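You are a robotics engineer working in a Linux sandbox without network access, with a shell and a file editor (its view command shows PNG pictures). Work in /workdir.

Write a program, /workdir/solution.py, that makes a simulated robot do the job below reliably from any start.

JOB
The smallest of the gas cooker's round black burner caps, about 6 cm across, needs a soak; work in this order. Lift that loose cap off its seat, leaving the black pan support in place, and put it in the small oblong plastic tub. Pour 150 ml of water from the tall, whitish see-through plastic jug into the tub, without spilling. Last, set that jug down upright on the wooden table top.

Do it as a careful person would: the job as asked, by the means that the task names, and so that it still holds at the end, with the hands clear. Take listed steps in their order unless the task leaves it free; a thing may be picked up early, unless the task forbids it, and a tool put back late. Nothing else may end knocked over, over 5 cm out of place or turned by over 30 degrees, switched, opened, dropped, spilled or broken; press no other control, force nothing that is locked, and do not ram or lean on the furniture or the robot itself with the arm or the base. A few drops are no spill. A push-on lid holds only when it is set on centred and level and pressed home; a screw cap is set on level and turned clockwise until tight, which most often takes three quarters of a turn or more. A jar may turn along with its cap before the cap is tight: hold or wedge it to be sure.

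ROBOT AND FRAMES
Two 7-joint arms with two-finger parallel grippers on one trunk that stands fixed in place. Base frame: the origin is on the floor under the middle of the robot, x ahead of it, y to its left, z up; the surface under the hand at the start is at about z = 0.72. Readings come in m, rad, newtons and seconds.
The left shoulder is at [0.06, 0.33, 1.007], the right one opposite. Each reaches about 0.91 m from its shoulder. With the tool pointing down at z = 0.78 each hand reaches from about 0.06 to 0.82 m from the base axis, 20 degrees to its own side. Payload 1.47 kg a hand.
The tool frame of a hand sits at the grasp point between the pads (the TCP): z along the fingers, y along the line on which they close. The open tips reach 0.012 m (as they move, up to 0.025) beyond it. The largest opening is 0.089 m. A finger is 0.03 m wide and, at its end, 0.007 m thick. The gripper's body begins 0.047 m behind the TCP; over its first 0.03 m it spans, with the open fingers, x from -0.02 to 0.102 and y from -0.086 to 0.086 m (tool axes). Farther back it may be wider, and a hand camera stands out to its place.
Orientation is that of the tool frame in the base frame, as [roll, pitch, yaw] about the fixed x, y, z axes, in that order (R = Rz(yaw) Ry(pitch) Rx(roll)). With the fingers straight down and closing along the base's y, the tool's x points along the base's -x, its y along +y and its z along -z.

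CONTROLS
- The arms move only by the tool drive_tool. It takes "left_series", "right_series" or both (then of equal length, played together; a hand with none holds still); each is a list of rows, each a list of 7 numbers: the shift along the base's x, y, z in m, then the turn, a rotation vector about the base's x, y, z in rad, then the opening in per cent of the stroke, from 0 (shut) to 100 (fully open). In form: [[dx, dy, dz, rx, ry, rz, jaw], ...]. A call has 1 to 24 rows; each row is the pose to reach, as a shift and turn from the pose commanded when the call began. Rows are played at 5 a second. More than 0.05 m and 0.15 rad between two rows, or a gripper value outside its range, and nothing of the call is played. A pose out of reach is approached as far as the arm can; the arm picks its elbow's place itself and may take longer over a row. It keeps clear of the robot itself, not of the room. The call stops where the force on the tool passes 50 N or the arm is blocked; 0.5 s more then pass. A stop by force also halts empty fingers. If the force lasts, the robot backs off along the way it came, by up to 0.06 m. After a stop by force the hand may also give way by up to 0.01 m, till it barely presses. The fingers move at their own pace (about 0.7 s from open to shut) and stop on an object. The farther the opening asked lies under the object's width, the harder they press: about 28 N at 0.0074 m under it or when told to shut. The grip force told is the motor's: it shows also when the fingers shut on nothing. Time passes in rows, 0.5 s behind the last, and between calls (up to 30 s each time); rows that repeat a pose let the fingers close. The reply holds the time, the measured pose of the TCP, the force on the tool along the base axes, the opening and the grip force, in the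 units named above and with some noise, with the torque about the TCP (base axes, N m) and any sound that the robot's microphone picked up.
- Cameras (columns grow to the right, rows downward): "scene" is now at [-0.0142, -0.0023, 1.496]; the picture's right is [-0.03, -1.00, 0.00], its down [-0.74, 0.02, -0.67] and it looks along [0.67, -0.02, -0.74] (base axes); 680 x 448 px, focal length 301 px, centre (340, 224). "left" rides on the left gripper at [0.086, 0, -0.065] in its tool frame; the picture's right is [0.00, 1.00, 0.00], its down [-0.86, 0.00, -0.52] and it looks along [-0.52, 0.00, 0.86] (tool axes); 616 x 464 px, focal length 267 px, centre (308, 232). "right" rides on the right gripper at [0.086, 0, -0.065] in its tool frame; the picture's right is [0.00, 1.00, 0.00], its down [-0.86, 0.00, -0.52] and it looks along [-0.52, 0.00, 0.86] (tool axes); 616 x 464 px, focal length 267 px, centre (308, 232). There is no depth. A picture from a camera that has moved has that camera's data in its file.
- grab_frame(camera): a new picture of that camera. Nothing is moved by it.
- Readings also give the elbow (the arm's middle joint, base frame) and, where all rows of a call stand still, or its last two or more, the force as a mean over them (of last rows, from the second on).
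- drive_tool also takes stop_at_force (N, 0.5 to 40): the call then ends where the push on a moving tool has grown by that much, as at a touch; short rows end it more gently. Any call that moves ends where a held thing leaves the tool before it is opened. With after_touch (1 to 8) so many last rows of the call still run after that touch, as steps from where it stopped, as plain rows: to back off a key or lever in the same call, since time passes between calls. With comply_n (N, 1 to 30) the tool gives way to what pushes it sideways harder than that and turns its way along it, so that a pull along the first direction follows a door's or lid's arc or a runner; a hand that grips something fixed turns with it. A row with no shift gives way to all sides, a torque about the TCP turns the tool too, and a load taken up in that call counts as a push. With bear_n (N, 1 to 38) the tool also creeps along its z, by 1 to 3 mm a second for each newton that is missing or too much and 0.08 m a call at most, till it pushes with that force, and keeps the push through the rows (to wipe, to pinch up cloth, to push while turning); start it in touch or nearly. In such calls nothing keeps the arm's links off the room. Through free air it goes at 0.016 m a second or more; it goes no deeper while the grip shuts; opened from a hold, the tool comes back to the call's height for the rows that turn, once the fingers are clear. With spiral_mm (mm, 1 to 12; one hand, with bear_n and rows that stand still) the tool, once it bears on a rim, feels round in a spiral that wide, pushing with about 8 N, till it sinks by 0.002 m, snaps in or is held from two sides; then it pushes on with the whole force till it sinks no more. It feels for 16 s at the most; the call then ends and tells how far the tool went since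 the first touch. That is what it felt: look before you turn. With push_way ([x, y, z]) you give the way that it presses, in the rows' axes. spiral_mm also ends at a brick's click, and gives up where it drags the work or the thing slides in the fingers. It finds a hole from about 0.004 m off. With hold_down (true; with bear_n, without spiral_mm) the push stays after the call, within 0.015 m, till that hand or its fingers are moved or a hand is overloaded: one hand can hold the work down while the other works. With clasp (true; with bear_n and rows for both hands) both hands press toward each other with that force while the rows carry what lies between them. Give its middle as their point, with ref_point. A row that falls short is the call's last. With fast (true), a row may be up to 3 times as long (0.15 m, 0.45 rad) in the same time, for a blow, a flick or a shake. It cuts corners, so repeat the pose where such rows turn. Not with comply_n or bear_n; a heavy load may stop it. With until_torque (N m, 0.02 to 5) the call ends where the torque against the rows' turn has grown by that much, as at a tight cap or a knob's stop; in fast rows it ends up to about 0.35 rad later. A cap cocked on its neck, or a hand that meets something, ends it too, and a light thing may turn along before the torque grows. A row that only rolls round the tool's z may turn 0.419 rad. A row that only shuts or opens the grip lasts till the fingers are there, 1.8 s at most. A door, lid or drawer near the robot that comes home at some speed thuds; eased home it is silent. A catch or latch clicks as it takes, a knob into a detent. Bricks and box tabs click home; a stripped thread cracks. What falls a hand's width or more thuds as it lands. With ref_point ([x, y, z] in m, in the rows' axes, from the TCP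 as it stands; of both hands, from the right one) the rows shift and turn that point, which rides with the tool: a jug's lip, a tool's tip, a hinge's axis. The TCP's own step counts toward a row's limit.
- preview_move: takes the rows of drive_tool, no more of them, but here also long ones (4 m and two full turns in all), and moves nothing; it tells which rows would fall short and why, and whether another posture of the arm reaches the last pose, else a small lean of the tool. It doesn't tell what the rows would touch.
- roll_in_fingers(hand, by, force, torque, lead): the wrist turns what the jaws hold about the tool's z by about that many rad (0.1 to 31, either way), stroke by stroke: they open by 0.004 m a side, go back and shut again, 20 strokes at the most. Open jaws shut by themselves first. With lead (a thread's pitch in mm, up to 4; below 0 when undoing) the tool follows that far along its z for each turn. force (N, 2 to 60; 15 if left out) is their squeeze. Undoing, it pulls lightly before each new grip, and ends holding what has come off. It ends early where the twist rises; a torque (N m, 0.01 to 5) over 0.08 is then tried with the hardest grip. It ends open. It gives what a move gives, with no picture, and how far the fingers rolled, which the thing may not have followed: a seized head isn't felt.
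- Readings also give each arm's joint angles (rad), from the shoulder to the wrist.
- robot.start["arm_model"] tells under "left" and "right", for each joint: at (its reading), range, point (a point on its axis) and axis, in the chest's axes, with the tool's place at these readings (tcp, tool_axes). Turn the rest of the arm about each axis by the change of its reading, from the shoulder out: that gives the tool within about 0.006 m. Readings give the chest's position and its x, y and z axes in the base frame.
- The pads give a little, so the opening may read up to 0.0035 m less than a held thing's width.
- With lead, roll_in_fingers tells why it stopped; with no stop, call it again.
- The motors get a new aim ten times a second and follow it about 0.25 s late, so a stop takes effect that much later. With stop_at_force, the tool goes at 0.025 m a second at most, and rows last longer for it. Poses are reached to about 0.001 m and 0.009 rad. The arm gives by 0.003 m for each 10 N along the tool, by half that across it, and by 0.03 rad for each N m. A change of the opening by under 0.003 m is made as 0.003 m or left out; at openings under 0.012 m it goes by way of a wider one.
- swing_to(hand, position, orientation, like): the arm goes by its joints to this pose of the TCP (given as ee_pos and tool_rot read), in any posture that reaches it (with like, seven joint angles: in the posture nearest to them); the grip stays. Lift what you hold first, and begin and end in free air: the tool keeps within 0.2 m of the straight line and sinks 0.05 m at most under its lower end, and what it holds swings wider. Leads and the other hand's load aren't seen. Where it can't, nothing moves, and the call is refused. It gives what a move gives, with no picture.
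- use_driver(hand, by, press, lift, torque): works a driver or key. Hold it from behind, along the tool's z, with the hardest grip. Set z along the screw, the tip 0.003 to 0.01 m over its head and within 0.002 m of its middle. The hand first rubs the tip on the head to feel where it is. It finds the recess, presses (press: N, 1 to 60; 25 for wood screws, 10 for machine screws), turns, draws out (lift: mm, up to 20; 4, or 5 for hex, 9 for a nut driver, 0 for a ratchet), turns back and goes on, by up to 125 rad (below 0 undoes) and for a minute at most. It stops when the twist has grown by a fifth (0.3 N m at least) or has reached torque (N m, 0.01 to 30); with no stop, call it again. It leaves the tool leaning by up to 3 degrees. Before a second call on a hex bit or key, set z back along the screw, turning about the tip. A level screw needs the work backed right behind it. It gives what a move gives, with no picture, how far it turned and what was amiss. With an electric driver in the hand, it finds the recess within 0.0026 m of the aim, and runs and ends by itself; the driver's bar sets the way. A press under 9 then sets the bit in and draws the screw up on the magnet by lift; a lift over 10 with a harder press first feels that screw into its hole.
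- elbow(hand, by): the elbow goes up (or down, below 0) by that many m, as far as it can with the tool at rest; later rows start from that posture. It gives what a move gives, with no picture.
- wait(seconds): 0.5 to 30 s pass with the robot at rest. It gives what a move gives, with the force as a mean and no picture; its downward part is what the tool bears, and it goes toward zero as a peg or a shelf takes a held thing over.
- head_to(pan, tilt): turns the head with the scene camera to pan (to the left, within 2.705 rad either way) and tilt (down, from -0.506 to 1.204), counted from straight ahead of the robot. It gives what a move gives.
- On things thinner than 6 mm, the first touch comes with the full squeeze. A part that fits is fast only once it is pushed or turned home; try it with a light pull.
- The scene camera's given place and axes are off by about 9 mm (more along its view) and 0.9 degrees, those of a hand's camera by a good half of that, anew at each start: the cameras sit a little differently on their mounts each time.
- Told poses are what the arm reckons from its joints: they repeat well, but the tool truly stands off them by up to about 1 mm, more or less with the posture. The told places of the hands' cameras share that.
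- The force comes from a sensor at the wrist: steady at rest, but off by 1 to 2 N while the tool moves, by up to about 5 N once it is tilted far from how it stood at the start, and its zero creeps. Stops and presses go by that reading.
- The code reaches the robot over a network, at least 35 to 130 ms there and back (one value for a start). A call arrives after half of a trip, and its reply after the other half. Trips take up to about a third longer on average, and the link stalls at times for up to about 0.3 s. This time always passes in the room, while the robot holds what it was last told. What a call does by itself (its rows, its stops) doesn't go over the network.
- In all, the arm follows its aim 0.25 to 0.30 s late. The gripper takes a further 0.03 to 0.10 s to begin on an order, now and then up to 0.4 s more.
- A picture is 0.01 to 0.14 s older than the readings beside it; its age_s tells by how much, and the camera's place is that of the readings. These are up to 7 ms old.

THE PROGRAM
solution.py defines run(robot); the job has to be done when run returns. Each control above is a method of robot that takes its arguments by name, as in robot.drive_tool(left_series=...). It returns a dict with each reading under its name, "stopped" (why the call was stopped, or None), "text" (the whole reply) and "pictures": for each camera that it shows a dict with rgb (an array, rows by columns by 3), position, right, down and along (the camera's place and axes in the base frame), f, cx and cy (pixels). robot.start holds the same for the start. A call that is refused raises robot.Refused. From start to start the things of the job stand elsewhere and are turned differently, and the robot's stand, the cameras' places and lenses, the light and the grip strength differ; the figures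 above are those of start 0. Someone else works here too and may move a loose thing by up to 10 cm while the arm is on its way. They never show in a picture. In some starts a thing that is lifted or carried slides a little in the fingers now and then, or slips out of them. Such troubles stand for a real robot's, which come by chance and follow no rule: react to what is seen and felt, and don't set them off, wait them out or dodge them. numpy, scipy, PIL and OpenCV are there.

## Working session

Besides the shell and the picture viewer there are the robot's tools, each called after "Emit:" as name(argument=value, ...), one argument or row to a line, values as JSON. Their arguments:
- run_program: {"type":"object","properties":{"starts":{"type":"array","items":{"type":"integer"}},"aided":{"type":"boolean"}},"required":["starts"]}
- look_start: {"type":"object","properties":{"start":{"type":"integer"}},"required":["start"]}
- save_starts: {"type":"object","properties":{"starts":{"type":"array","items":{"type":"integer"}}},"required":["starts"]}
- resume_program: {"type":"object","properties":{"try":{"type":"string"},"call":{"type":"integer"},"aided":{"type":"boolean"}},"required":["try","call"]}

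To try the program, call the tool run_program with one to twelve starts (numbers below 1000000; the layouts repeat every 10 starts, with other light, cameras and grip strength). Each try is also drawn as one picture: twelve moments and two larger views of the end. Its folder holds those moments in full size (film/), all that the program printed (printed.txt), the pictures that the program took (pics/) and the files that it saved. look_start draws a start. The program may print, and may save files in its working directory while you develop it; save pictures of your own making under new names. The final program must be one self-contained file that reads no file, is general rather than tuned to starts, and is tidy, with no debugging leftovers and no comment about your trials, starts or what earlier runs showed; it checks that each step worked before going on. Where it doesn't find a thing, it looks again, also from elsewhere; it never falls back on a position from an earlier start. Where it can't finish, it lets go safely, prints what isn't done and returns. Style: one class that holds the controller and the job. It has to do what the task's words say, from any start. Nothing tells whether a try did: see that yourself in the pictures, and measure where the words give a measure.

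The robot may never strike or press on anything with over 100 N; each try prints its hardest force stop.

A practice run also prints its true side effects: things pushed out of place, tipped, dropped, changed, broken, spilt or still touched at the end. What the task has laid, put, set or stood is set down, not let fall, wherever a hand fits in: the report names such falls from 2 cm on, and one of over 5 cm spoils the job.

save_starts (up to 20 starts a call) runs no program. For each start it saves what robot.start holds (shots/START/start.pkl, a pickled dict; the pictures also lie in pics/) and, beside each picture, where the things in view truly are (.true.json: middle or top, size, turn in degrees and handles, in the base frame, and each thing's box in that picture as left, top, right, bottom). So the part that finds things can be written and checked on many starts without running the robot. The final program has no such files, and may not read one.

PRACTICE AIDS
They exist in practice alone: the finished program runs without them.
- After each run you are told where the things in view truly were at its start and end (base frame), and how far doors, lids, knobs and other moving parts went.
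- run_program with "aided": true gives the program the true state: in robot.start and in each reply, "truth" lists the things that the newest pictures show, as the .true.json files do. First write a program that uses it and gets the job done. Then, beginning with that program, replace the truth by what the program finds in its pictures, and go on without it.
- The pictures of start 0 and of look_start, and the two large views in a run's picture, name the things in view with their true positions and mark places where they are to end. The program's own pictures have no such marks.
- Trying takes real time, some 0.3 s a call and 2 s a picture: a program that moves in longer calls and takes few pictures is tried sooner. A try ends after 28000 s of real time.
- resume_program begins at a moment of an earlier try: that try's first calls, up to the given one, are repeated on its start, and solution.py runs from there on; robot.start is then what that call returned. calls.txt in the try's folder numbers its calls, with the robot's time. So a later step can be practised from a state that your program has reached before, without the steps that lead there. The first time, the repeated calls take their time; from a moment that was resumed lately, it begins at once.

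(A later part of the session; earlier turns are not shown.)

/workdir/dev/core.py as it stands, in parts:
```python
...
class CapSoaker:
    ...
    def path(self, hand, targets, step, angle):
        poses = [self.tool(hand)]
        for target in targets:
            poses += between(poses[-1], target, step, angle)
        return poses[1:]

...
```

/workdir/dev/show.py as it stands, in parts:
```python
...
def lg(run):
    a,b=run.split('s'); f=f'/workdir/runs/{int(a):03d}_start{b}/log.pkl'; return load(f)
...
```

Emit:
run_program(
  starts=[50,51,52,53,54,55,56,57],
  aided=true,
)

```text
start 50: the program ran to its end; ended at 224 s after 155 calls; force stops 1, the hardest at 50 N; side effects: jug is still touched; burner cap front right was dropped, not set down; small burner cap was let fall 6 cm into its place; picture: runs/017_start50/film.png
truly, at the start (base frame, m): small burner cap middle [0.701, -0.112, 0.83], turned 180.0 degrees; clear plastic tub middle [0.382, 0.004, 0.741], turned 163.0 degrees; plastic jug middle [0.62, 0.027, 0.937], turned -4.0 degrees; back left ring knob middle [0.567, 0.085, 0.767], turned to 0.0 degrees (shut 0.0, open 160.0); front left ring knob middle [0.567, 0.195, 0.767], turned to 0.0 degrees (shut 0.0, open 160.0); back right ring knob middle [0.567, -0.05, 0.767], turned to 0.0 degrees (shut 0.0, open 160.0); large burner cap middle [0.708, 0.151, 0.83], turned 180.0 degrees; front right ring knob middle [0.567, -0.16, 0.767], turned to 0.0 degrees (shut 0.0, open 160.0)
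truly, at the end (base frame, m): small burner cap middle [0.449, -0.077, 0.725], turned -137.0 degrees; clear plastic tub middle [0.389, 0.004, 0.741], turned 160.0 degrees; plastic jug middle [0.458, 0.5, 0.976], turned 12.0 degrees; back right ring knob middle [0.567, -0.05, 0.767], turned to 0.0 degrees (shut 0.0, open 160.0); front right ring knob middle [0.567, -0.16, 0.767], turned to 0.0 degrees (shut 0.0, open 160.0); back left ring knob middle [0.567, 0.085, 0.767], turned to 0.0 degrees (shut 0.0, open 160.0); front left ring knob middle [0.567, 0.195, 0.767], turned to 0.0 degrees (shut 0.0, open 160.0); large burner cap middle [0.708, 0.151, 0.83], turned 180.0 degrees; milk jug middle [0.565, 0.635, 0.77], turned -80.0 degrees; bowl of boiled managu middle [0.655, 0.45, 0.76], turned 180.0 degrees; pan support middle [0.841, -0.106, 0.828], turned 180.0 degrees; right table drawer middle [0.434, 0.48, 0.616], slid to -0.0 (shut 0.0, open 0.32); salt dish middle [0.685, 0.63, 0.743], turned 180.0 degrees
truly, parts that move: back left ring knob turns from 0 (shut) to 160 (open) degrees: 0 at the start, 0 to 0 on the way, 0 at the end; front left ring knob turns from 0 (shut) to 160 (open) degrees: 0 at the start, 0 to 0 on the way, 0 at the end; back right ring knob turns from 0 (shut) to 160 (open) degrees: 0 at the start, 0 to 0 on the way, 0 at the end; front right ring knob turns from 0 (shut) to 160 (open) degrees: 0 at the start, 0 to 0 on the way, 0 at the end; right table drawer slides from 0 (shut) to 320 (open) mm: -0 at the start, -0 to -0 on the way, -0 at the end
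[  38.5] END cycle 0 True right
[  47.8] END dropped at x 0.000 [-0.001  0.001  0.004] tilt 0
[  74.4] END cycle 1 True right
[  84.5] END dropped at x -0.086 [-0.049  0.059 -0.015] tilt 180
[ 114.2] < take_jug  END volume 409.09785932721707 opening 0.0159
[ 135.6] STOPPED 96 drive_tool stopped in row 10 (right hand): the held thing left the tool; the commanded pose is now the measured one [2.5, 2.8, -9.
Trouble in regain: the right arm was stopped: stopped in row 10 (right hand): the held thing left the tool; the commanded pose is now the measured one
[ 167.9] STOPPED 117 drive_tool stopped in row 11 (right hand): the held thing left the tool; the commanded pose is now the measured one [2.3, 2.2, -9
Trouble in regain: the right arm was stopped: stopped in row 11 (right hand): the held thing left the tool; the commanded pose is now the measured one
[ 193.4] STOPPED 135 drive_tool stopped in row 1 (right hand): the force on the tool passed its limit at 50 N (the readings are from after the stop); 
Trouble in regain: the fingers did not close on the cap
[ 221.9] STOPPED 155 drive_tool stopped in row 6 (right hand): the held thing left the tool; the commanded pose is now the measured one [2.2, 2.0, -9.
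Trouble in regain: the right arm was stopped: stopped in row 6 (right hand): the held thing left the tool; the commanded pose is now the measured one
[ 223.5] END cycle 2 False right
[ 223.5] END real 291 s cpu 9 mem 157

start 51: the program ran to its end; ended at 139 s after 106 calls; force stops 2, the hardest at 50 N; side effects: knob front right was changed; jug is still touched; burner cap front right was dropped, not set down; small burner cap was let fall 14 cm into its place; picture: runs/017_start51/film.png
truly, at the start (base frame, m): small burner cap middle [0.701, -0.062, 0.83], turned 180.0 degrees; clear plastic tub middle [0.285, 0.04, 0.741], turned -142.0 degrees; plastic jug middle [0.62, 0.077, 0.937], turned -4.0 degrees; oven mitt middle [0.655, -0.627, 0.954]; purple basin middle [0.724, -0.803, 0.993], turned 180.0 degrees; front left ring knob middle [0.567, 0.245, 0.767], turned to 0.0 degrees (shut 0.0, open 160.0); back left ring knob middle [0.567, 0.135, 0.767], turned to 0.0 degrees (shut 0.0, open 160.0); large burner cap middle [0.708, 0.201, 0.83], turned 180.0 degrees
truly, at the end (base frame, m): small burner cap middle [0.533, -0.049, 0.725], turned -18.0 degrees; clear plastic tub middle [0.285, 0.04, 0.741], turned -142.0 degrees; plastic jug middle [0.457, 0.503, 0.975], turned 10.0 degrees; back right ring knob middle [0.567, 0.0, 0.767], turned to 0.0 degrees (shut 0.0, open 160.0); front right ring knob middle [0.567, -0.11, 0.767], turned to 79.3 degrees (shut 0.0, open 160.0); back left ring knob middle [0.567, 0.135, 0.767], turned to 0.0 degrees (shut 0.0, open 160.0); front left ring knob middle [0.567, 0.245, 0.767], turned to 0.0 degrees (shut 0.0, open 160.0); large burner cap middle [0.708, 0.201, 0.83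], turned 180.0 degrees; pan support middle [0.841, -0.056, 0.828], turned 180.0 degrees; milk jug middle [0.565, 0.685, 0.77], turned -80.0 degrees; bowl of boiled managu middle [0.655, 0.5, 0.76], turned 180.0 degrees; pan support middle [0.841, 0.205, 0.828], turned 180.0 degrees; right table drawer middle [0.434, 0.53, 0.616], slid to -0.0 (shut 0.0, open 0.32); aluminium pot middle [0.96, -0.083, 0.92], turned 180.0 degrees; wooden spatula middle [0.913, 0.117, 0.946], turned 64.0 degrees
truly, parts that move: front left ring knob turns from 0 (shut) to 160 (open) degrees: 0 at the start, 0 to 0 on the way, 0 at the end; back left ring knob turns from 0 (shut) to 160 (open) degrees: 0 at the start, 0 to 0 on the way, 0 at the end; right table drawer slides from 0 (shut) to 320 (open) mm: -0 at the start, -0 to -0 on the way, -0 at the end; front right ring knob turns from 0 (shut) to 160 (open) degrees: 0 at the start, 0 to 79.3 on the way, 79.3 at the end; back right ring knob turns from 0 (shut) to 160 (open) degrees: 0 at the start, 0 to 0 on the way, 0 at the end
[  35.8] END cycle 0 True right
[  46.1] END dropped at x -0.143 [-0.168  0.013 -0.102] tilt 180
[  70.4] < take_jug  END volume 460.06625891947 opening 0.0156
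[  81.2] STOPPED 63 drive_tool stopped in row 3 (right hand): the force on the tool passed its limit at 50 N (the readings are from after the stop); t
Trouble in regain: the right arm was stopped: stopped in row 3 (right hand): the force on the tool passed its limit at 50 N (the readings are from after the stop); the commanded pose is now the measured one
Trouble in regain: the right hand fell short of its aim
Trouble in regain: the right hand fell short of its aim
[ 137.0] STOPPED 106 drive_tool stopped in row 3 (right hand): the force on the tool passed its limit at 50 N (the readings are from after the stop); 
Trouble in regain: the right arm was stopped: stopped in row 3 (right hand): the force on the tool passed its limit at 50 N (the readings are from after the stop); the commanded pose is now the measured one
[ 138.7] END cycle 1 False None
[ 138.7] END real 197 s cpu 7 mem 153

start 52: the program ran to its end; ended at 187 s after 134 calls; force stops 1, the hardest at 50 N; side effects: jug is still touched; burner cap front right was dropped, not set down; small burner cap was let fall 14 cm into its place; picture: runs/017_start52/film.png
truly, at the start (base frame, m): small burner cap middle [0.701, -0.012, 0.83], turned 180.0 degrees; clear plastic tub middle [0.447, 0.44, 0.741], turned -34.0 degrees; plastic jug middle [0.62, 0.127, 0.937], turned -4.0 degrees; work table top [0.711, 0.69, 0.72], turned 180.0 degrees; oven mitt middle [0.655, -0.577, 0.954]; purple basin middle [0.724, -0.753, 0.993], turned 180.0 degrees; milk jug middle [0.565, 0.735, 0.77], turned -80.0 degrees; front left ring knob middle [0.567, 0.295, 0.767], turned to 0.0 degrees (shut 0.0, open 160.0); bowl of boiled managu middle [0.655, 0.55, 0.76], turned 180.0 degrees
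truly, at the end (base frame, m): small burner cap middle [0.53, 0.041, 0.725], turned 114.0 degrees; clear plastic tub middle [0.447, 0.44, 0.741], turned -34.0 degrees; plastic jug middle [0.457, 0.501, 0.979], turned 12.0 degrees; back right ring knob middle [0.567, 0.05, 0.767], turned to 0.0 degrees (shut 0.0, open 160.0); front right ring knob middle [0.567, -0.06, 0.767], turned to 0.0 degrees (shut 0.0, open 160.0); back left ring knob middle [0.567, 0.185, 0.767], turned to 0.0 degrees (shut 0.0, open 160.0); front left ring knob middle [0.567, 0.295, 0.767], turned to 0.0 degrees (shut 0.0, open 160.0); large burner cap middle [0.708, 0.251, 0.83], turned 180.0 degrees; pan support middle [0.841, -0.006, 0.828], turned 180.0 degrees; pan support middle [0.841, 0.255, 0.828], turned 180.0 degrees; bowl of boiled managu middle [0.655, 0.55, 0.76], turned 180.0 degrees; milk jug middle [0.565, 0.735, 0.77], turned -80.0 degrees; wooden spatula middle [0.913, 0.167, 0.946], turned 64.0 degrees; right table drawer middle [0.434, 0.58, 0.616], slid to -0.0 (shut 0.0, open 0.32); aluminium pot middle [0.96, -0.033, 0.92], turned 180.0 degrees
truly, parts that move: front left ring knob turns from 0 (shut) to 160 (open) degrees: 0 at the start, 0 to 0 on the way, 0 at the end; back left ring knob turns from 0 (shut) to 160 (open) degrees: 0 at the start, 0 to 0 on the way, 0 at the end; front right ring knob turns from 0 (shut) to 160 (open) degrees: 0 at the start, 0 to 0 on the way, 0 at the end; right table drawer slides from 0 (shut) to 320 (open) mm: -0 at the start, -0 to -0 on the way, -0 at the end; back right ring knob turns from 0 (shut) to 160 (open) degrees: 0 at the start, 0 to 0 on the way, 0 at the end
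[  37.5] END cycle 0 True right
[  47.4] END dropped at x -0.057 [-0.042  0.033 -0.005] tilt 24
[  78.4] < take_jug  END volume 376.4780835881753 opening 0.0155
[ 125.4] STOPPED 91 drive_tool stopped in row 8 (right hand): the held thing left the tool; the commanded pose is now the measured one [0.6, 0.1, -5.6
Trouble in regain: the right arm was stopped: stopped in row 8 (right hand): the held thing left the tool; the commanded pose is now the measured one
Trouble in regain: the right hand fell short of its aim
[ 165.6] STOPPED 120 drive_tool stopped in row 2 (right hand): the force on the tool passed its limit at 50 N (the readings are from after the stop); 
Trouble in regain: the right arm was stopped: stopped in row 2 (right hand): the force on the tool passed its limit at 50 N (the readings are from after the stop); the commanded pose is now the measured one
Trouble in regain: the right hand fell short of its aim
[ 186.8] END cycle 1 False None
[ 186.8] END real 277 s cpu 9 mem 153

start 53: the program ran to its end; ended at 183 s after 138 calls; force stops 0; side effects: none; picture: runs/017_start53/film.png
truly, at the start (base frame, m): small burner cap middle [0.701, -0.062, 0.83], turned 180.0 degrees; clear plastic tub middle [0.366, 0.089, 0.741], turned -56.0 degrees; plastic jug middle [0.62, 0.077, 0.937], turned -4.0 degrees; oven mitt middle [0.655, -0.627, 0.954]; purple basin middle [0.724, -0.803, 0.993], turned 180.0 degrees
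truly, at the end (base frame, m): small burner cap middle [0.7, -0.044, 0.841], turned 42.0 degrees; clear plastic tub middle [0.366, 0.089, 0.741], turned -56.0 degrees; plastic jug middle [0.62, 0.077, 0.937], turned -4.0 degrees; pan support middle [0.841, -0.056, 0.828], turned 180.0 degrees; back right ring knob middle [0.567, 0.0, 0.767], turned to 0.0 degrees (shut 0.0, open 160.0); front right ring knob middle [0.567, -0.11, 0.767], turned to 0.0 degrees (shut 0.0, open 160.0); large burner cap middle [0.708, 0.201, 0.83], turned 180.0 degrees; aluminium pot middle [0.96, -0.083, 0.92], turned 180.0 degrees; back left ring knob middle [0.567, 0.135, 0.767], turned to 0.0 degrees (shut 0.0, open 160.0); wooden spatula middle [0.913, 0.117, 0.946], turned 64.0 degrees; pan support middle [0.841, 0.205, 0.828], turned 180.0 degrees; front left ring knob middle [0.567, 0.245, 0.767], turned to 0.0 degrees (shut 0.0, open 160.0); black cooking pot middle [0.973, 0.191, 0.91], turned 180.0 degrees; groundnut paste middle [1.026, 0.15, 0.873]; milk jug middle [0.565, 0.685, 0.77], turned -80.0 degrees; bowl of boiled managu middle [0.655, 0.5, 0.76], turned 180.0 degrees
truly, parts that move: front left ring knob turns from 0 (shut) to 160 (open) degrees: 0 at the start, 0 to 0 on the way, 0 at the end; right table drawer slides from 0 (shut) to 320 (open) mm: -0 at the start, -0 to -0 on the way, -0 at the end; front right ring knob turns from 0 (shut) to 160 (open) degrees: 0 at the start, 0 to 0 on the way, 0 at the end; back right ring knob turns from 0 (shut) to 160 (open) degrees: 0 at the start, 0 to 0 on the way, 0 at the end; back left ring knob turns from 0 (shut) to 160 (open) degrees: 0 at the start, 0 to 0 on the way, 0 at the end
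[  35.4] END cycle 0 True right
[  44.9] END dropped at x 0.000 [0.004 0.003 0.008] tilt 6
[  72.1] END cycle 1 True right
[  81.8] END dropped at x -0.029 [0.002 0.003 0.007] tilt 5
[ 109.2] END cycle 2 True right
[ 119.0] END dropped at x -0.029 [-0.001  0.018  0.015] tilt 27
Trouble in regain: the fingertips do not get at the cap
Trouble in regain: the fingertips do not get at the cap
Trouble in regain: the fingertips do not get at the cap
Trouble in regain: the fingertips do not get at the cap
[ 183.0] END cycle 3 False None
[ 183.0] END real 247 s cpu 11 mem 175

start 54: the program ran to its end; ended at 214 s after 142 calls; force stops 0; side effects: burner cap front right is still touched; jug is still touched; picture: runs/017_start54/film.png
truly, at the start (base frame, m): small burner cap middle [0.701, -0.062, 0.83], turned 180.0 degrees; clear plastic tub middle [0.468, 0.169, 0.741], turned 161.0 degrees; plastic jug middle [0.62, 0.077, 0.937], turned -4.0 degrees; oven mitt middle [0.656, -0.627, 0.954]; front left ring knob middle [0.567, 0.245, 0.767], turned to 0.0 degrees (shut 0.0, open 160.0); purple basin middle [0.724, -0.803, 0.993], turned -180.0 degrees; large burner cap middle [0.708, 0.201, 0.83], turned -180.0 degrees
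truly, at the end (base frame, m): small burner cap middle [0.317, -0.111, 0.777], turned -171.0 degrees; clear plastic tub middle [0.468, 0.169, 0.741], turned 161.0 degrees; plastic jug middle [0.458, 0.5, 0.978], turned 12.0 degrees; front right ring knob middle [0.567, -0.11, 0.767], turned to 0.0 degrees (shut 0.0, open 160.0); back right ring knob middle [0.567, 0.0, 0.767], turned to 0.0 degrees (shut 0.0, open 160.0); back left ring knob middle [0.567, 0.135, 0.767], turned to 0.0 degrees (shut 0.0, open 160.0); milk jug middle [0.565, 0.685, 0.77], turned -80.0 degrees; bowl of boiled managu middle [0.655, 0.5, 0.76], turned 180.0 degrees; front left ring knob middle [0.567, 0.245, 0.767], turned to 0.0 degrees (shut 0.0, open 160.0); right table drawer middle [0.434, 0.53, 0.616], slid to -0.0 (shut 0.0, open 0.32)
truly, parts that move: front left ring knob turns from 0 (shut) to 160 (open) degrees: 0 at the start, 0 to 0 on the way, 0 at the end; front right ring knob turns from 0 (shut) to 160 (open) degrees: 0 at the start, 0 to 0 on the way, 0 at the end; right table drawer slides from 0 (shut) to 320 (open) mm: -0 at the start, -0 to -0 on the way, -0 at the end; back right ring knob turns from 0 (shut) to 160 (open) degrees: 0 at the start, 0 to 0 on the way, 0 at the end; back left ring knob turns from 0 (shut) to 160 (open) degrees: 0 at the start, 0 to 0 on the way, 0 at the end
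[  39.6] END cycle 0 True right
[  49.8] END dropped at x -0.057 [-0.022  0.009  0.017] tilt 20
[  83.8] < take_jug  END volume 424.388379204893 opening 0.0157
[ 151.6] END cycle 1 True right
[ 161.9] END dropped at x -0.171 [-0.382 -0.049 -0.099] tilt 180
[ 186.5] END cycle 2 True right
[ 186.5] STOPPED 125 drive_tool stopped in row 4 (right hand): the held thing left the tool; the commanded pose is now the measured one [-3.5, -1.4, -
[ 213.5] END cycle 3 True right
[ 213.5] END real 281 s cpu 10 mem 154

start 55: the program ran to its end; ended at 166 s after 114 calls; force stops 0; side effects: burner cap front right is still touched; jug is still touched; picture: runs/017_start55/film.png
truly, at the start (base frame, m): small burner cap middle [0.701, -0.062, 0.83], turned 180.0 degrees; clear plastic tub middle [0.273, -0.133, 0.741], turned -26.0 degrees; plastic jug middle [0.62, 0.077, 0.937], turned -4.0 degrees; front right ring knob middle [0.567, -0.11, 0.767], turned to 0.0 degrees (shut 0.0, open 160.0); back left ring knob middle [0.567, 0.135, 0.767], turned to 0.0 degrees (shut 0.0, open 160.0); back right ring knob middle [0.567, 0.0, 0.767], turned to 0.0 degrees (shut 0.0, open 160.0); front left ring knob middle [0.567, 0.245, 0.767], turned to 0.0 degrees (shut 0.0, open 160.0)
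truly, at the end (base frame, m): small burner cap middle [0.467, -0.056, 0.777], turned -121.0 degrees; clear plastic tub middle [0.273, -0.133, 0.741], turned -26.0 degrees; plastic jug middle [0.457, 0.506, 0.975], turned 12.0 degrees; front right ring knob middle [0.567, -0.11, 0.767], turned to 0.0 degrees (shut 0.0, open 160.0); back right ring knob middle [0.567, 0.0, 0.767], turned to 0.0 degrees (shut 0.0, open 160.0); back left ring knob middle [0.567, 0.135, 0.767], turned to 0.0 degrees (shut 0.0, open 160.0); front left ring knob middle [0.567, 0.245, 0.767], turned to 0.0 degrees (shut 0.0, open 160.0); large burner cap middle [0.708, 0.201, 0.83], turned 180.0 degrees; pan support middle [0.841, -0.056, 0.828], turned 180.0 degrees; milk jug middle [0.565, 0.685, 0.77], turned -80.0 degrees; bowl of boiled managu middle [0.655, 0.5, 0.76], turned 180.0 degrees; right table drawer middle [0.434, 0.53, 0.616], slid to -0.0 (shut 0.0, open 0.32)
truly, parts that move: front right ring knob turns from 0 (shut) to 160 (open) degrees: 0 at the start, 0 to 0 on the way, 0 at the end; back left ring knob turns from 0 (shut) to 160 (open) degrees: 0 at the start, 0 to 0 on the way, 0 at the end; back right ring knob turns from 0 (shut) to 160 (open) degrees: 0 at the start, 0 to 0 on the way, 0 at the end; front left ring knob turns from 0 (shut) to 160 (open) degrees: 0 at the start, 0 to 0 on the way, 0 at the end; right table drawer slides from 0 (shut) to 320 (open) mm: -0 at the start, -0 to -0 on the way, -0 at the end
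[  38.2] END cycle 0 True right
[  47.4] END dropped at x 0.000 [-0.001 -0.006  0.009] tilt 6
[  72.3] < take_jug  END volume 389.729867482161 opening 0.0156
[  97.5] END cycle 1 True right
[ 107.7] END dropped at x -0.114 [-0.204  0.016 -0.099] tilt 0
[ 133.3] END cycle 2 True right
[ 138.1] STOPPED 96 drive_tool stopped in row 6 (right hand): the held thing left the tool; the commanded pose is now the measured one [-0.6, -3.6, -3
[ 166.0] END cycle 3 True right
[ 166.0] END real 242 s cpu 7 mem 154

start 56: the program ran to its end; ended at 234 s after 167 calls; force stops 0; side effects: jug is still touched; burner cap front right was dropped, not set down; small burner cap was let fall 15 cm into its place; picture: runs/017_start56/film.png
truly, at the start (base frame, m): small burner cap middle [0.751, -0.062, 0.83], turned 180.0 degrees; clear plastic tub middle [0.494, 0.083, 0.741], turned 45.0 degrees; plastic jug middle [0.67, 0.077, 0.937], turned -4.0 degrees; oven mitt middle [0.705, -0.627, 0.954]
truly, at the end (base frame, m): small burner cap middle [0.568, -0.063, 0.725], turned 119.0 degrees; clear plastic tub middle [0.494, 0.083, 0.741], turned 45.0 degrees; plastic jug middle [0.459, 0.499, 0.977], turned 11.0 degrees; front right ring knob middle [0.617, -0.11, 0.767], turned to 0.0 degrees (shut 0.0, open 160.0); back right ring knob middle [0.617, 0.0, 0.767], turned to 0.0 degrees (shut 0.0, open 160.0); back left ring knob middle [0.617, 0.135, 0.767], turned to 0.0 degrees (shut 0.0, open 160.0); front left ring knob middle [0.617, 0.245, 0.767], turned to 0.0 degrees (shut 0.0, open 160.0); pan support middle [0.891, -0.056, 0.828], turned 180.0 degrees; large burner cap middle [0.758, 0.201, 0.83], turned 180.0 degrees; milk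 jug middle [0.615, 0.685, 0.77], turned -80.0 degrees; pan support middle [0.891, 0.205, 0.828], turned 180.0 degrees; bowl of boiled managu middle [0.705, 0.5, 0.76], turned 180.0 degrees; right table drawer middle [0.484, 0.53, 0.616], slid to -0.0 (shut 0.0, open 0.32); aluminium pot middle [1.01, -0.083, 0.92], turned 180.0 degrees
truly, parts that move: right table drawer slides from 0 (shut) to 320 (open) mm: -0 at the start, -0 to -0 on the way, -0 at the end; front left ring knob turns from 0 (shut) to 160 (open) degrees: 0 at the start, 0 to 0 on the way, 0 at the end; front right ring knob turns from 0 (shut) to 160 (open) degrees: 0 at the start, 0 to 0 on the way, 0 at the end; back right ring knob turns from 0 (shut) to 160 (open) degrees: 0 at the start, 0 to 0 on the way, 0 at the end; back left ring knob turns from 0 (shut) to 160 (open) degrees: 0 at the start, 0 to 0 on the way, 0 at the end
[  37.1] END cycle 0 True right
[  46.4] END dropped at x 0.000 [-0.005 -0.004  0.007] tilt 6
[  75.0] END cycle 1 True right
[  84.6] END dropped at x 0.000 [-0.003 -0.002  0.004] tilt 0
[ 115.0] END cycle 2 True right
[ 125.3] END dropped at x -0.143 [-0.184 -0.001 -0.101] tilt 180
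[ 150.6] < take_jug  END volume 373.4199796126402 opening 0.0156
Trouble in regain: the fingers met something beside the cap
Trouble in regain: the fingers met something beside the cap
Trouble in regain: the fingers met something beside the cap
Trouble in regain: the fingers met something beside the cap
[ 234.1] END cycle 3 False None
[ 234.1] END real 306 s cpu 10 mem 176

start 57: the program ran to its end; ended at 206 s after 145 calls; force stops 0; side effects: jug is still touched; picture: runs/017_start57/film.png
truly, at the start (base frame, m): small burner cap middle [0.701, -0.112, 0.83], turned 180.0 degrees; clear plastic tub middle [0.477, 0.024, 0.741], turned -122.0 degrees; plastic jug middle [0.62, 0.027, 0.937], turned -4.0 degrees; back left ring knob middle [0.567, 0.085, 0.767], turned to 0.0 degrees (shut 0.0, open 160.0); front left ring knob middle [0.567, 0.195, 0.767], turned to 0.0 degrees (shut 0.0, open 160.0); back right ring knob middle [0.567, -0.05, 0.767], turned to 0.0 degrees (shut 0.0, open 160.0); large burner cap middle [0.708, 0.151, 0.83], turned 180.0 degrees; front right ring knob middle [0.567, -0.16, 0.767], turned to 0.0 degrees (shut 0.0, open 160.0)
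truly, at the end (base frame, m): small burner cap middle [0.692, -0.101, 0.834], turned -144.0 degrees; clear plastic tub middle [0.477, 0.024, 0.741], turned -122.0 degrees; plastic jug middle [0.459, 0.502, 0.977], turned 12.0 degrees; pan support middle [0.841, -0.106, 0.828], turned 180.0 degrees; back right ring knob middle [0.567, -0.05, 0.767], turned to 0.0 degrees (shut 0.0, open 160.0); front right ring knob middle [0.567, -0.16, 0.767], turned to 0.0 degrees (shut 0.0, open 160.0); back left ring knob middle [0.567, 0.085, 0.767], turned to 0.0 degrees (shut 0.0, open 160.0); large burner cap middle [0.708, 0.151, 0.83], turned 180.0 degrees; aluminium pot middle [0.96, -0.133, 0.92], turned 180.0 degrees; wooden spatula middle [0.913, 0.067, 0.946], turned 64.0 degrees; pan support middle [0.841, 0.155, 0.828], turned 180.0 degrees; front left ring knob middle [0.567, 0.195, 0.767], turned to 0.0 degrees (shut 0.0, open 160.0); milk jug middle [0.565, 0.635, 0.77], turned -80.0 degrees; black cooking pot middle [0.973, 0.141, 0.91], turned 180.0 degrees; groundnut paste middle [1.026, 0.1, 0.873]; bowl of boiled managu middle [0.655, 0.45, 0.76], turned 180.0 degrees
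truly, parts that move: back left ring knob turns from 0 (shut) to 160 (open) degrees: 0 at the start, 0 to 0 on the way, 0 at the end; front left ring knob turns from 0 (shut) to 160 (open) degrees: 0 at the start, 0 to 0 on the way, 0 at the end; back right ring knob turns from 0 (shut) to 160 (open) degrees: 0 at the start, 0 to 0 on the way, 0 at the end; front right ring knob turns from 0 (shut) to 160 (open) degrees: 0 at the start, 0 to 0 on the way, 0 at the end; right table drawer slides from 0 (shut) to 320 (open) mm: -0 at the start, -0 to -0 on the way, -0 at the end
[  40.0] END cycle 0 True right
[  50.4] END dropped at x -0.143 [-0.318  0.028 -0.1  ] tilt 0
[  72.5] STOPPED 53 drive_tool stopped in row 8 (right hand): the held thing left the tool; the commanded pose is now the measured one [0.5, -0.2, -0.
Trouble in regain: the right arm was stopped: stopped in row 8 (right hand): the held thing left the tool; the commanded pose is now the measured one
[ 103.8] END cycle 1 True right
[ 118.6] END dropped at x -0.029 [-0.011  0.012  0.009] tilt 0
[ 144.9] < take_jug  END volume 306.14169215086645 opening 0.0156
Trouble in regain: the fingertips do not get at the cap
Trouble in regain: the fingertips do not get at the cap
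Trouble in regain: the fingertips do not get at the cap
Trouble in regain: the fingertips do not get at the cap
[ 205.9] END cycle 2 False None
[ 205.9] END real 287 s cpu 12 mem 160
```

```bash
cd /workdir && for s in 50 52; do echo == $s; grep -v "search\|  fit\|clear_jug_from\|roll_toward\|> park\|< park\|> refine\|hover\|find_tub" runs/017_start$s/dev.txt | cut -c1-210 | awk -F'[][]' '$2>84 || s==52' | sed -n 1,48p; done; python3 - <<'EOF'
import sys; sys.path.insert(0,'/workdir/dev')
from show import *
L=lg('17s51'); T=L['views'][-1]['truth']
for k,t in T.items(): print(k,t)
EOF
```

```text
== 50
[  84.5] END dropped at x -0.086 [-0.049  0.059 -0.015] tilt 180
[  91.0] > take_cap call 66
[  91.0] > approach_cap call 66 right
[  91.0]    sight jug 67_scene (0.6397 0.0198 0.8310 y2.4 t-0.0)
[  95.8] < refine_cap  (0.6522 -0.0526 0.8051 y-0.0 t-0.0) cap [ 0.652 -0.053  0.811] y-42.0 t180 tub [0.38 tool [ 0.6861 -0.1514  0.9353]
[  95.8] < approach_cap  
[  95.8] > take_jug call 70
[  95.8]    sight jug 71_scene (0.6395 0.0197 0.8310 y0.8 t-0.0)
[ 106.2] > feel call 79 left (0.5369 0.0425 0.9865 y84.3 t-90.0)
[ 109.2] < feel False 
[ 114.2] > watch_jug call 83
[ 114.2] < watch_jug  in hand [-0.7  0.1  0.6] rpy [-0.5  1.8  1. ] open 0.0159
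[ 114.2] < take_jug  END volume 409.09785932721707 opening 0.0159
[ 114.2] > carry_jug call 84 (0.4600 0.5000 0.8700 y11.5 t8.6)
[ 120.2] < carry_jug  L[ 0.96 -1.19 -1.64  2.04  0.3   1.58 -1.68] R[ 0.09  0.7   0.3   1.18 -0.2   1.3   1.12]
[ 123.5] < refine_cap  (0.6519 -0.0525 0.8044 y-0.0 t-0.0) cap [ 0.652 -0.053  0.811] y-42.0 t180 tub [0.38 tool [ 0.6531 -0.0538  0.887 ]
[ 123.5] > close_on_cap call 89 right
[ 124.9] > feel call 90 right (0.6519 -0.0525 0.8140 y-180.0 t-180.0)
[ 128.4] touch 92 drive_tool stopped in row 9 (right hand): the [2.3, 2.7, -9.3] [0.1, -0.6, 0.5]
[ 130.8] < feel True 
[ 135.6] STOPPED 96 drive_tool stopped in row 10 (right hand): the held thing left the tool; the commanded pose is now the measured one [2.5, 2.8, -9.4] [0.3, -0.4, -0.3]
[ 138.2] ! close_on_cap RuntimeError('the right arm was stopped: stopped in row 10 (right hand): the held thing left the tool; the commanded pose is now the measured one') L[ 0.96 -1.19 -1.64  2.04  0.3   1.58 
[ 138.2] ! take_cap RuntimeError('the right arm was stopped: stopped in row 10 (right hand): the held thing left the tool; the commanded pose is now the measured one') L[ 0.96 -1.19 -1.64  2.04  0.3   1.58 -1.6
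[ 145.9] > take_cap call 103
[ 145.9] > approach_cap call 103 right
[ 150.7] < refine_cap  (0.6460 -0.0622 0.8051 y-0.0 t-0.0) cap [ 0.646 -0.062  0.811] y-83.0 t180 tub [0.38 tool [ 0.6854 -0.152   0.936 ]
[ 150.7] < approach_cap  
[ 154.0] < refine_cap  (0.6458 -0.0618 0.8057 y-0.0 t-0.0) cap [ 0.646 -0.062  0.811] y-83.0 t180 tub [0.38 tool [ 0.6455 -0.063   0.8857]
[ 154.0] > close_on_cap call 109 right
[ 155.3] > feel call 110 right (0.6458 -0.0618 0.8140 y-180.0 t-180.0)
[ 158.0] touch 112 drive_tool stopped in row 9 (right hand): the [2.3, 2.2, -9.2] [-0.4, 0.0, 0.3]
[ 160.3] < feel True 
[ 167.9] STOPPED 117 drive_tool stopped in row 11 (right hand): the held thing left the tool; the commanded pose is now the measured one [2.3, 2.2, -9.1] [0.3, 0.0, -0.3]
[ 167.9] SOUND 117 ['heard: thud']
[ 170.5] ! close_on_cap RuntimeError('the right arm was stopped: stopped in row 11 (right hand): the held thing left the tool; the commanded pose is now the measured one') L[ 0.96 -1.19 -1.64  2.04  0.3   1.58 
[ 170.5] ! take_cap RuntimeError('the right arm was stopped: stopped in row 11 (right hand): the held thing left the tool; the commanded pose is now the measured one') L[ 0.96 -1.19 -1.64  2.04  0.3   1.58 -1.6
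[ 177.5] > take_cap call 124
[ 177.5] > approach_cap call 124 right
[ 184.3] < refine_cap  (0.4402 -0.0747 0.7173 y-0.0 t-0.0) cap [ 0.44  -0.075  0.725] y-135.0 t180 tub [0.3 tool [ 0.4403 -0.1247  0.8298]
[ 184.3] < approach_cap  
[ 187.5] < refine_cap  (0.4397 -0.0742 0.7188 y-0.0 t-0.0) cap [ 0.44  -0.075  0.725] y-135.0 t180 tub [0.3 tool [ 0.4398 -0.0737  0.7857]
[ 187.5] > close_on_cap call 131 right
[ 188.7] > feel call 132 right (0.4397 -0.0742 0.7280 y-110.0 t-180.0)
[ 188.7] touch 133 drive_tool stopped in row 16 (right hand): th [2.5, 2.3, -9.3] [0.7, -0.1, 0.4]
[ 192.4] < feel True 
[ 193.4] STOPPED 135 drive_tool stopped in row 1 (right hand): the force on the tool passed its limit at 50 N (the readings are from after the stop); the commanded pose is now the measured one [1.9, 2.2, -9.0] 
[ 195.4] ! close_on_cap RuntimeError('the fingers did not close on the cap') L[ 0.96 -1.2  -1.64  2.04  0.3   1.58 -1.68] R[ 1.12  0.42 -0.49  2.28  0.4   0.5  -0.91]
[ 195.4] ! take_cap RuntimeError('the fingers did not close on the cap') L[ 0.96 -1.2  -1.64  2.04  0.3   1.58 -1.68] R[ 1.12  0.42 -0.49  2.28  0.4   0.5  -0.91]
== 52
[  85.0] < refine_cap  (0.6560 0.0204 0.8127 y-0.0 t-0.0) cap [0.658 0.02  0.82 ] y154.0 t24 tub [0.447 0. tool [0.6547 0.0213 0.8861]
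[  85.0] > slide_cap call 64 right
[  88.2] > feel call 66 right (0.6560 0.0204 0.8279 y135.0 t-180.0)
[  88.2] touch 67 drive_tool stopped in row 10 (right hand): th [0.2, 0.2, -5.4] [-0.3, 0.2, 0.7]
[  90.8] < feel True 
[  94.5] < slide_cap  (0.6503 0.0417 0.8060 y-0.0 t-0.0) cap [0.653 0.03  0.811] y152.0 t0 tub [0.447 0.4 tool [0.6504 0.0417 0.8865]
[  96.5] < refine_cap  (0.6511 0.0282 0.8043 y-0.0 t-0.0) cap [0.653 0.03  0.811] y152.0 t0 tub [0.447 0.4 tool [0.6497 0.0419 0.8865]
[  98.9] < refine_cap  (0.6522 0.0282 0.8070 y-0.0 t-0.0) cap [0.653 0.03  0.811] y152.0 t0 tub [0.447 0.4 tool [0.6511 0.0279 0.8863]
[  98.9] > slide_cap call 75 right
[ 102.2] > feel call 77 right (0.6522 0.0282 0.8223 y135.0 t-180.0)
[ 102.2] touch 78 drive_tool stopped in row 14 (right hand): th [0.2, 0.3, -5.5] [0.6, -0.1, 1.0]
[ 105.6] < feel True 
[ 108.8] < slide_cap  (0.6503 0.0417 0.8060 y-0.0 t-0.0) cap [0.651 0.043 0.811] y152.0 t0 tub [0.447 0.4 tool [0.6497 0.0417 0.883 ]
[ 110.9] < refine_cap  (0.6483 0.0413 0.8040 y-0.0 t-0.0) cap [0.651 0.043 0.811] y152.0 t0 tub [0.447 0.4 tool [0.6501 0.0418 0.8855]
[ 110.9] > close_on_cap call 83 right
[ 112.4] > feel call 84 right (0.6483 0.0413 0.8140 y174.0 t-180.0)
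[ 115.2] touch 86 drive_tool stopped in row 9 (right hand): the [0.1, 0.2, -5.3] [-0.3, -0.2, 1.1]
[ 117.6] < feel True 
[ 125.4] STOPPED 91 drive_tool stopped in row 8 (right hand): the held thing left the tool; the commanded pose is now the measured one [0.6, 0.1, -5.6] [0.0, 0.2, -0.3]
[ 125.4] SOUND 91 ['heard: thud']
[ 127.6] ! close_on_cap RuntimeError('the right arm was stopped: stopped in row 8 (right hand): the held thing left the tool; the commanded pose is now the measured one') L[ 0.93 -1.19 -1.64  2.07  0.31  1.55 -
[ 127.6] ! take_cap RuntimeError('the right arm was stopped: stopped in row 8 (right hand): the held thing left the tool; the commanded pose is now the measured one') L[ 0.93 -1.19 -1.64  2.07  0.31  1.55 -1.69
[ 135.5] > take_cap call 98
[ 135.5] > approach_cap call 98 right
[ 141.4] < refine_cap  (0.5295 0.0396 0.7175 y-0.0 t-0.0) cap [0.53  0.041 0.725] y114.0 t180 tub [0.447 0 tool [ 0.5195 -0.0004  0.8298]
[ 141.4] < approach_cap  
[ 143.0] < refine_cap  (0.5295 0.0391 0.7169 y-0.0 t-0.0) cap [0.53  0.041 0.725] y114.0 t180 tub [0.447 0 tool [0.5298 0.0401 0.7906]
[ 143.0] > close_on_cap call 103 right
[ 146.0] ! close_on_cap RuntimeError('the right hand fell short of its aim') L[ 0.93 -1.19 -1.64  2.07  0.31  1.55 -1.69] R[ 0.58  0.63  0.12  1.71 -0.12  0.78 -0.11]
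[ 146.0] ! take_cap RuntimeError('the right hand fell short of its aim') L[ 0.93 -1.19 -1.64  2.07  0.31  1.55 -1.69] R[ 0.58  0.63  0.12  1.71 -0.12  0.78 -0.11]
[ 156.8] > take_cap call 113
[ 156.8] > approach_cap call 113 right
[ 162.7] < refine_cap  (0.5297 0.0396 0.7177 y-0.0 t-0.0) cap [0.53  0.041 0.725] y114.0 t180 tub [0.447 0 tool [ 0.5204 -0.0004  0.8304]
[ 162.7] < approach_cap  
[ 164.3] < refine_cap  (0.5313 0.0403 0.7205 y-0.0 t-0.0) cap [0.53  0.041 0.725] y114.0 t180 tub [0.447 0 tool [0.5298 0.0404 0.7906]
[ 164.3] > close_on_cap call 118 right
[ 165.6] STOPPED 120 drive_tool stopped in row 2 (right hand): the force on the tool passed its limit at 50 N (the readings are from after the stop); the commanded pose is now the measured one [0.6, 0.4, -5.8] 
[ 166.7] ! close_on_cap RuntimeError('the right arm was stopped: stopped in row 2 (right hand): the force on the tool passed its limit at 50 N (the readings are from after the stop); the commanded pose is now t
[ 166.7] ! take_cap RuntimeError('the right arm was stopped: stopped in row 2 (right hand): the force on the tool passed its limit at 50 N (the readings are from after the stop); the commanded pose is now the m
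[ 176.4] > take_cap call 127
[ 176.4] > approach_cap call 127 right
[ 182.3] < refine_cap  (0.5298 0.0394 0.7177 y-0.0 t-0.0) cap [0.53  0.041 0.725] y114.0 t180 tub [0.447 0 tool [ 0.5202 -0.0004  0.8302]
[ 182.3] < approach_cap  
[ 184.0] < refine_cap  (0.5312 0.0404 0.7208 y-0.0 t-0.0) cap [0.53  0.041 0.725] y114.0 t180 tub [0.447 0 tool [0.5301 0.0412 0.7911]
[ 184.0] > close_on_cap call 132 right
[ 186.8] ! close_on_cap RuntimeError('the right hand fell short of its aim') L[ 0.93 -1.2  -1.64  2.07  0.31  1.55 -1.69] R[ 0.57  0.65  0.12  1.67 -0.12  0.81 -0.11]
[ 186.8] ! take_cap RuntimeError('the right hand fell short of its aim') L[ 0.93 -1.2  -1.64  2.07  0.31  1.55 -1.69] R[ 0.57  0.65  0.12  1.67 -0.12  0.81 -0.11]
[ 186.8] END cycle 1 False None
small burner cap {'name': 'small burner cap', 'centre': [0.533, -0.049, 0.725], 'size': [0.064, 0.064, 0.011], 'yaw': -18.0, 'tilt': 180, 'foot_top_z': [0.72, 0.731]}
clear plastic tub {'name': 'clear plastic tub', 'centre': [0.285, 0.04, 0.741], 'size': [0.112, 0.166, 0.042], 'yaw': -142.0, 'tilt': 0, 'foot_top_z': [0.72, 0.762]}
plastic jug {'name': 'plastic jug', 'centre': [0.457, 0.504, 0.975], 'size': [0.192, 0.124, 0.212], 'yaw': 10.0, 'tilt': 8, 'foot_top_z': [0.856, 1.095]}
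oven mitt {'name': 'oven mitt', 'centre': [0.655, -0.627, 0.954], 'corners': [[0.635, -0.716, 0.95], [0.734, -0.613, 0.972], [0.641, -0.536, 0.974], [0.581, -0.686, 0.947]], 'top_z': 0.982}
purple basin {'name': 'purple basin', 'centre': [0.724, -0.803, 0.993], 'size': [0.266, 0.262, 0.116], 'yaw': 180.0, 'tilt': 0, 'foot_top_z': [0.935, 1.051]}
front left ring knob {'name': 'front left ring knob', 'centre': [0.567, 0.245, 0.767], 'handles': [[0.559, 0.245, 0.767]], 'moves': 'turns', 'axis': [-1.0, 0.0, 0.0], 'pivot': [0.578, 0.245, 0.767], 'now': 0.0, 'shut_open': [0.0, 160.0]}
back left ring knob {'name': 'back left ring knob', 'centre': [0.567, 0.135, 0.767], 'handles': [[0.559, 0.135, 0.767]], 'moves': 'turns', 'axis': [-1.0, 0.0, 0.0], 'pivot': [0.578, 0.135, 0.767], 'now': 0.0, 'shut_open': [0.0, 160.0]}
large burner cap {'name': 'large burner cap', 'centre': [0.708, 0.201, 0.83], 'size': [0.104, 0.104, 0.011], 'yaw': 180.0, 'tilt': 0, 'foot_top_z': [0.825, 0.836]}
milk jug {'name': 'milk jug', 'centre': [0.565, 0.685, 0.77], 'size': [0.115, 0.075, 0.1], 'yaw': -80.0, 'tilt': 0, 'foot_top_z': [0.72, 0.82], 'handles': [[0.575, 0.632, 0.784]]}
bowl of boiled managu {'name': 'bowl of boiled managu', 'centre': [0.655, 0.5, 0.76], 'size': [0.2, 0.197, 0.08], 'yaw': 180.0, 'tilt': 0, 'foot_top_z': [0.72, 0.8]}
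right table drawer {'name': 'right table drawer', 'centre': [0.434, 0.53, 0.616], 'handles': [[0.224, 0.53, 0.63]], 'moves': 'slides', 'axis': [-1.0, 0.0, 0.0], 'now': -0.0, 'shut_open': [0.0, 0.32]}
front right ring knob {'name': 'front right ring knob', 'centre': [0.567, -0.11, 0.767], 'handles': [[0.559, -0.11, 0.767]], 'moves': 'turns', 'axis': [-1.0, 0.0, 0.0], 'pivot': [0.578, -0.11, 0.767], 'now': 71.0, 'shut_open': [0.0, 160.0]}
pan support {'name': 'pan support', 'centre': [0.841, 0.205, 0.828], 'size': [0.479, 0.243, 0.044], 'yaw': 180.0, 'tilt': 0, 'foot_top_z': [0.806, 0.85]}
back right ring knob {'name': 'back right ring knob', 'centre': [0.567, 0.0, 0.767], 'handles': [[0.559, 0.0, 0.767]], 'moves': 'turns', 'axis': [-1.0, 0.0, 0.0], 'pivot': [0.578, 0.0, 0.767], 'now': 0.0, 'shut_open': [0.0, 160.0]}
aluminium pot {'name': 'aluminium pot', 'centre': [0.96, -0.083, 0.92], 'size': [0.317, 0.227, 0.14], 'yaw': 180.0, 'tilt': 0, 'foot_top_z': [0.85, 0.99]}
wooden spatula {'name': 'wooden spatula', 'centre': [0.913, 0.117, 0.946], 'size': [0.33, 0.067, 0.008], 'yaw': 64.0, 'tilt': 34, 'foot_top_z': [0.851, 1.041]}
black cooking pot {'name': 'black cooking pot', 'centre': [0.973, 0.191, 0.91], 'size': [0.362, 0.286, 0.12], 'yaw': 180.0, 'tilt': 0, 'foot_top_z': [0.85, 0.97]}
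groundnut paste {'name': 'groundnut paste', 'centre': [1.026, 0.15, 0.873], 'corners': [[1.002, 0.091, 0.869], [1.082, 0.184, 0.87], [1.032, 0.221, 0.867], [0.97, 0.11, 0.871]], 'top_z': 0.908}
lid {'name': 'lid', 'centre': [0.835, 0.435, 0.823], 'size': [0.074, 0.073, 0.02], 'yaw': -100.0, 'tilt': 0, 'foot_top_z': [0.813, 0.833]}
groundnut paste jar {'name': 'groundnut paste jar', 'centre': [0.835, 0.435, 0.775], 'size': [0.078, 0.078, 0.11], 'yaw': -100.0, 'tilt': 0, 'foot_top_z': [0.72, 0.83]}
```

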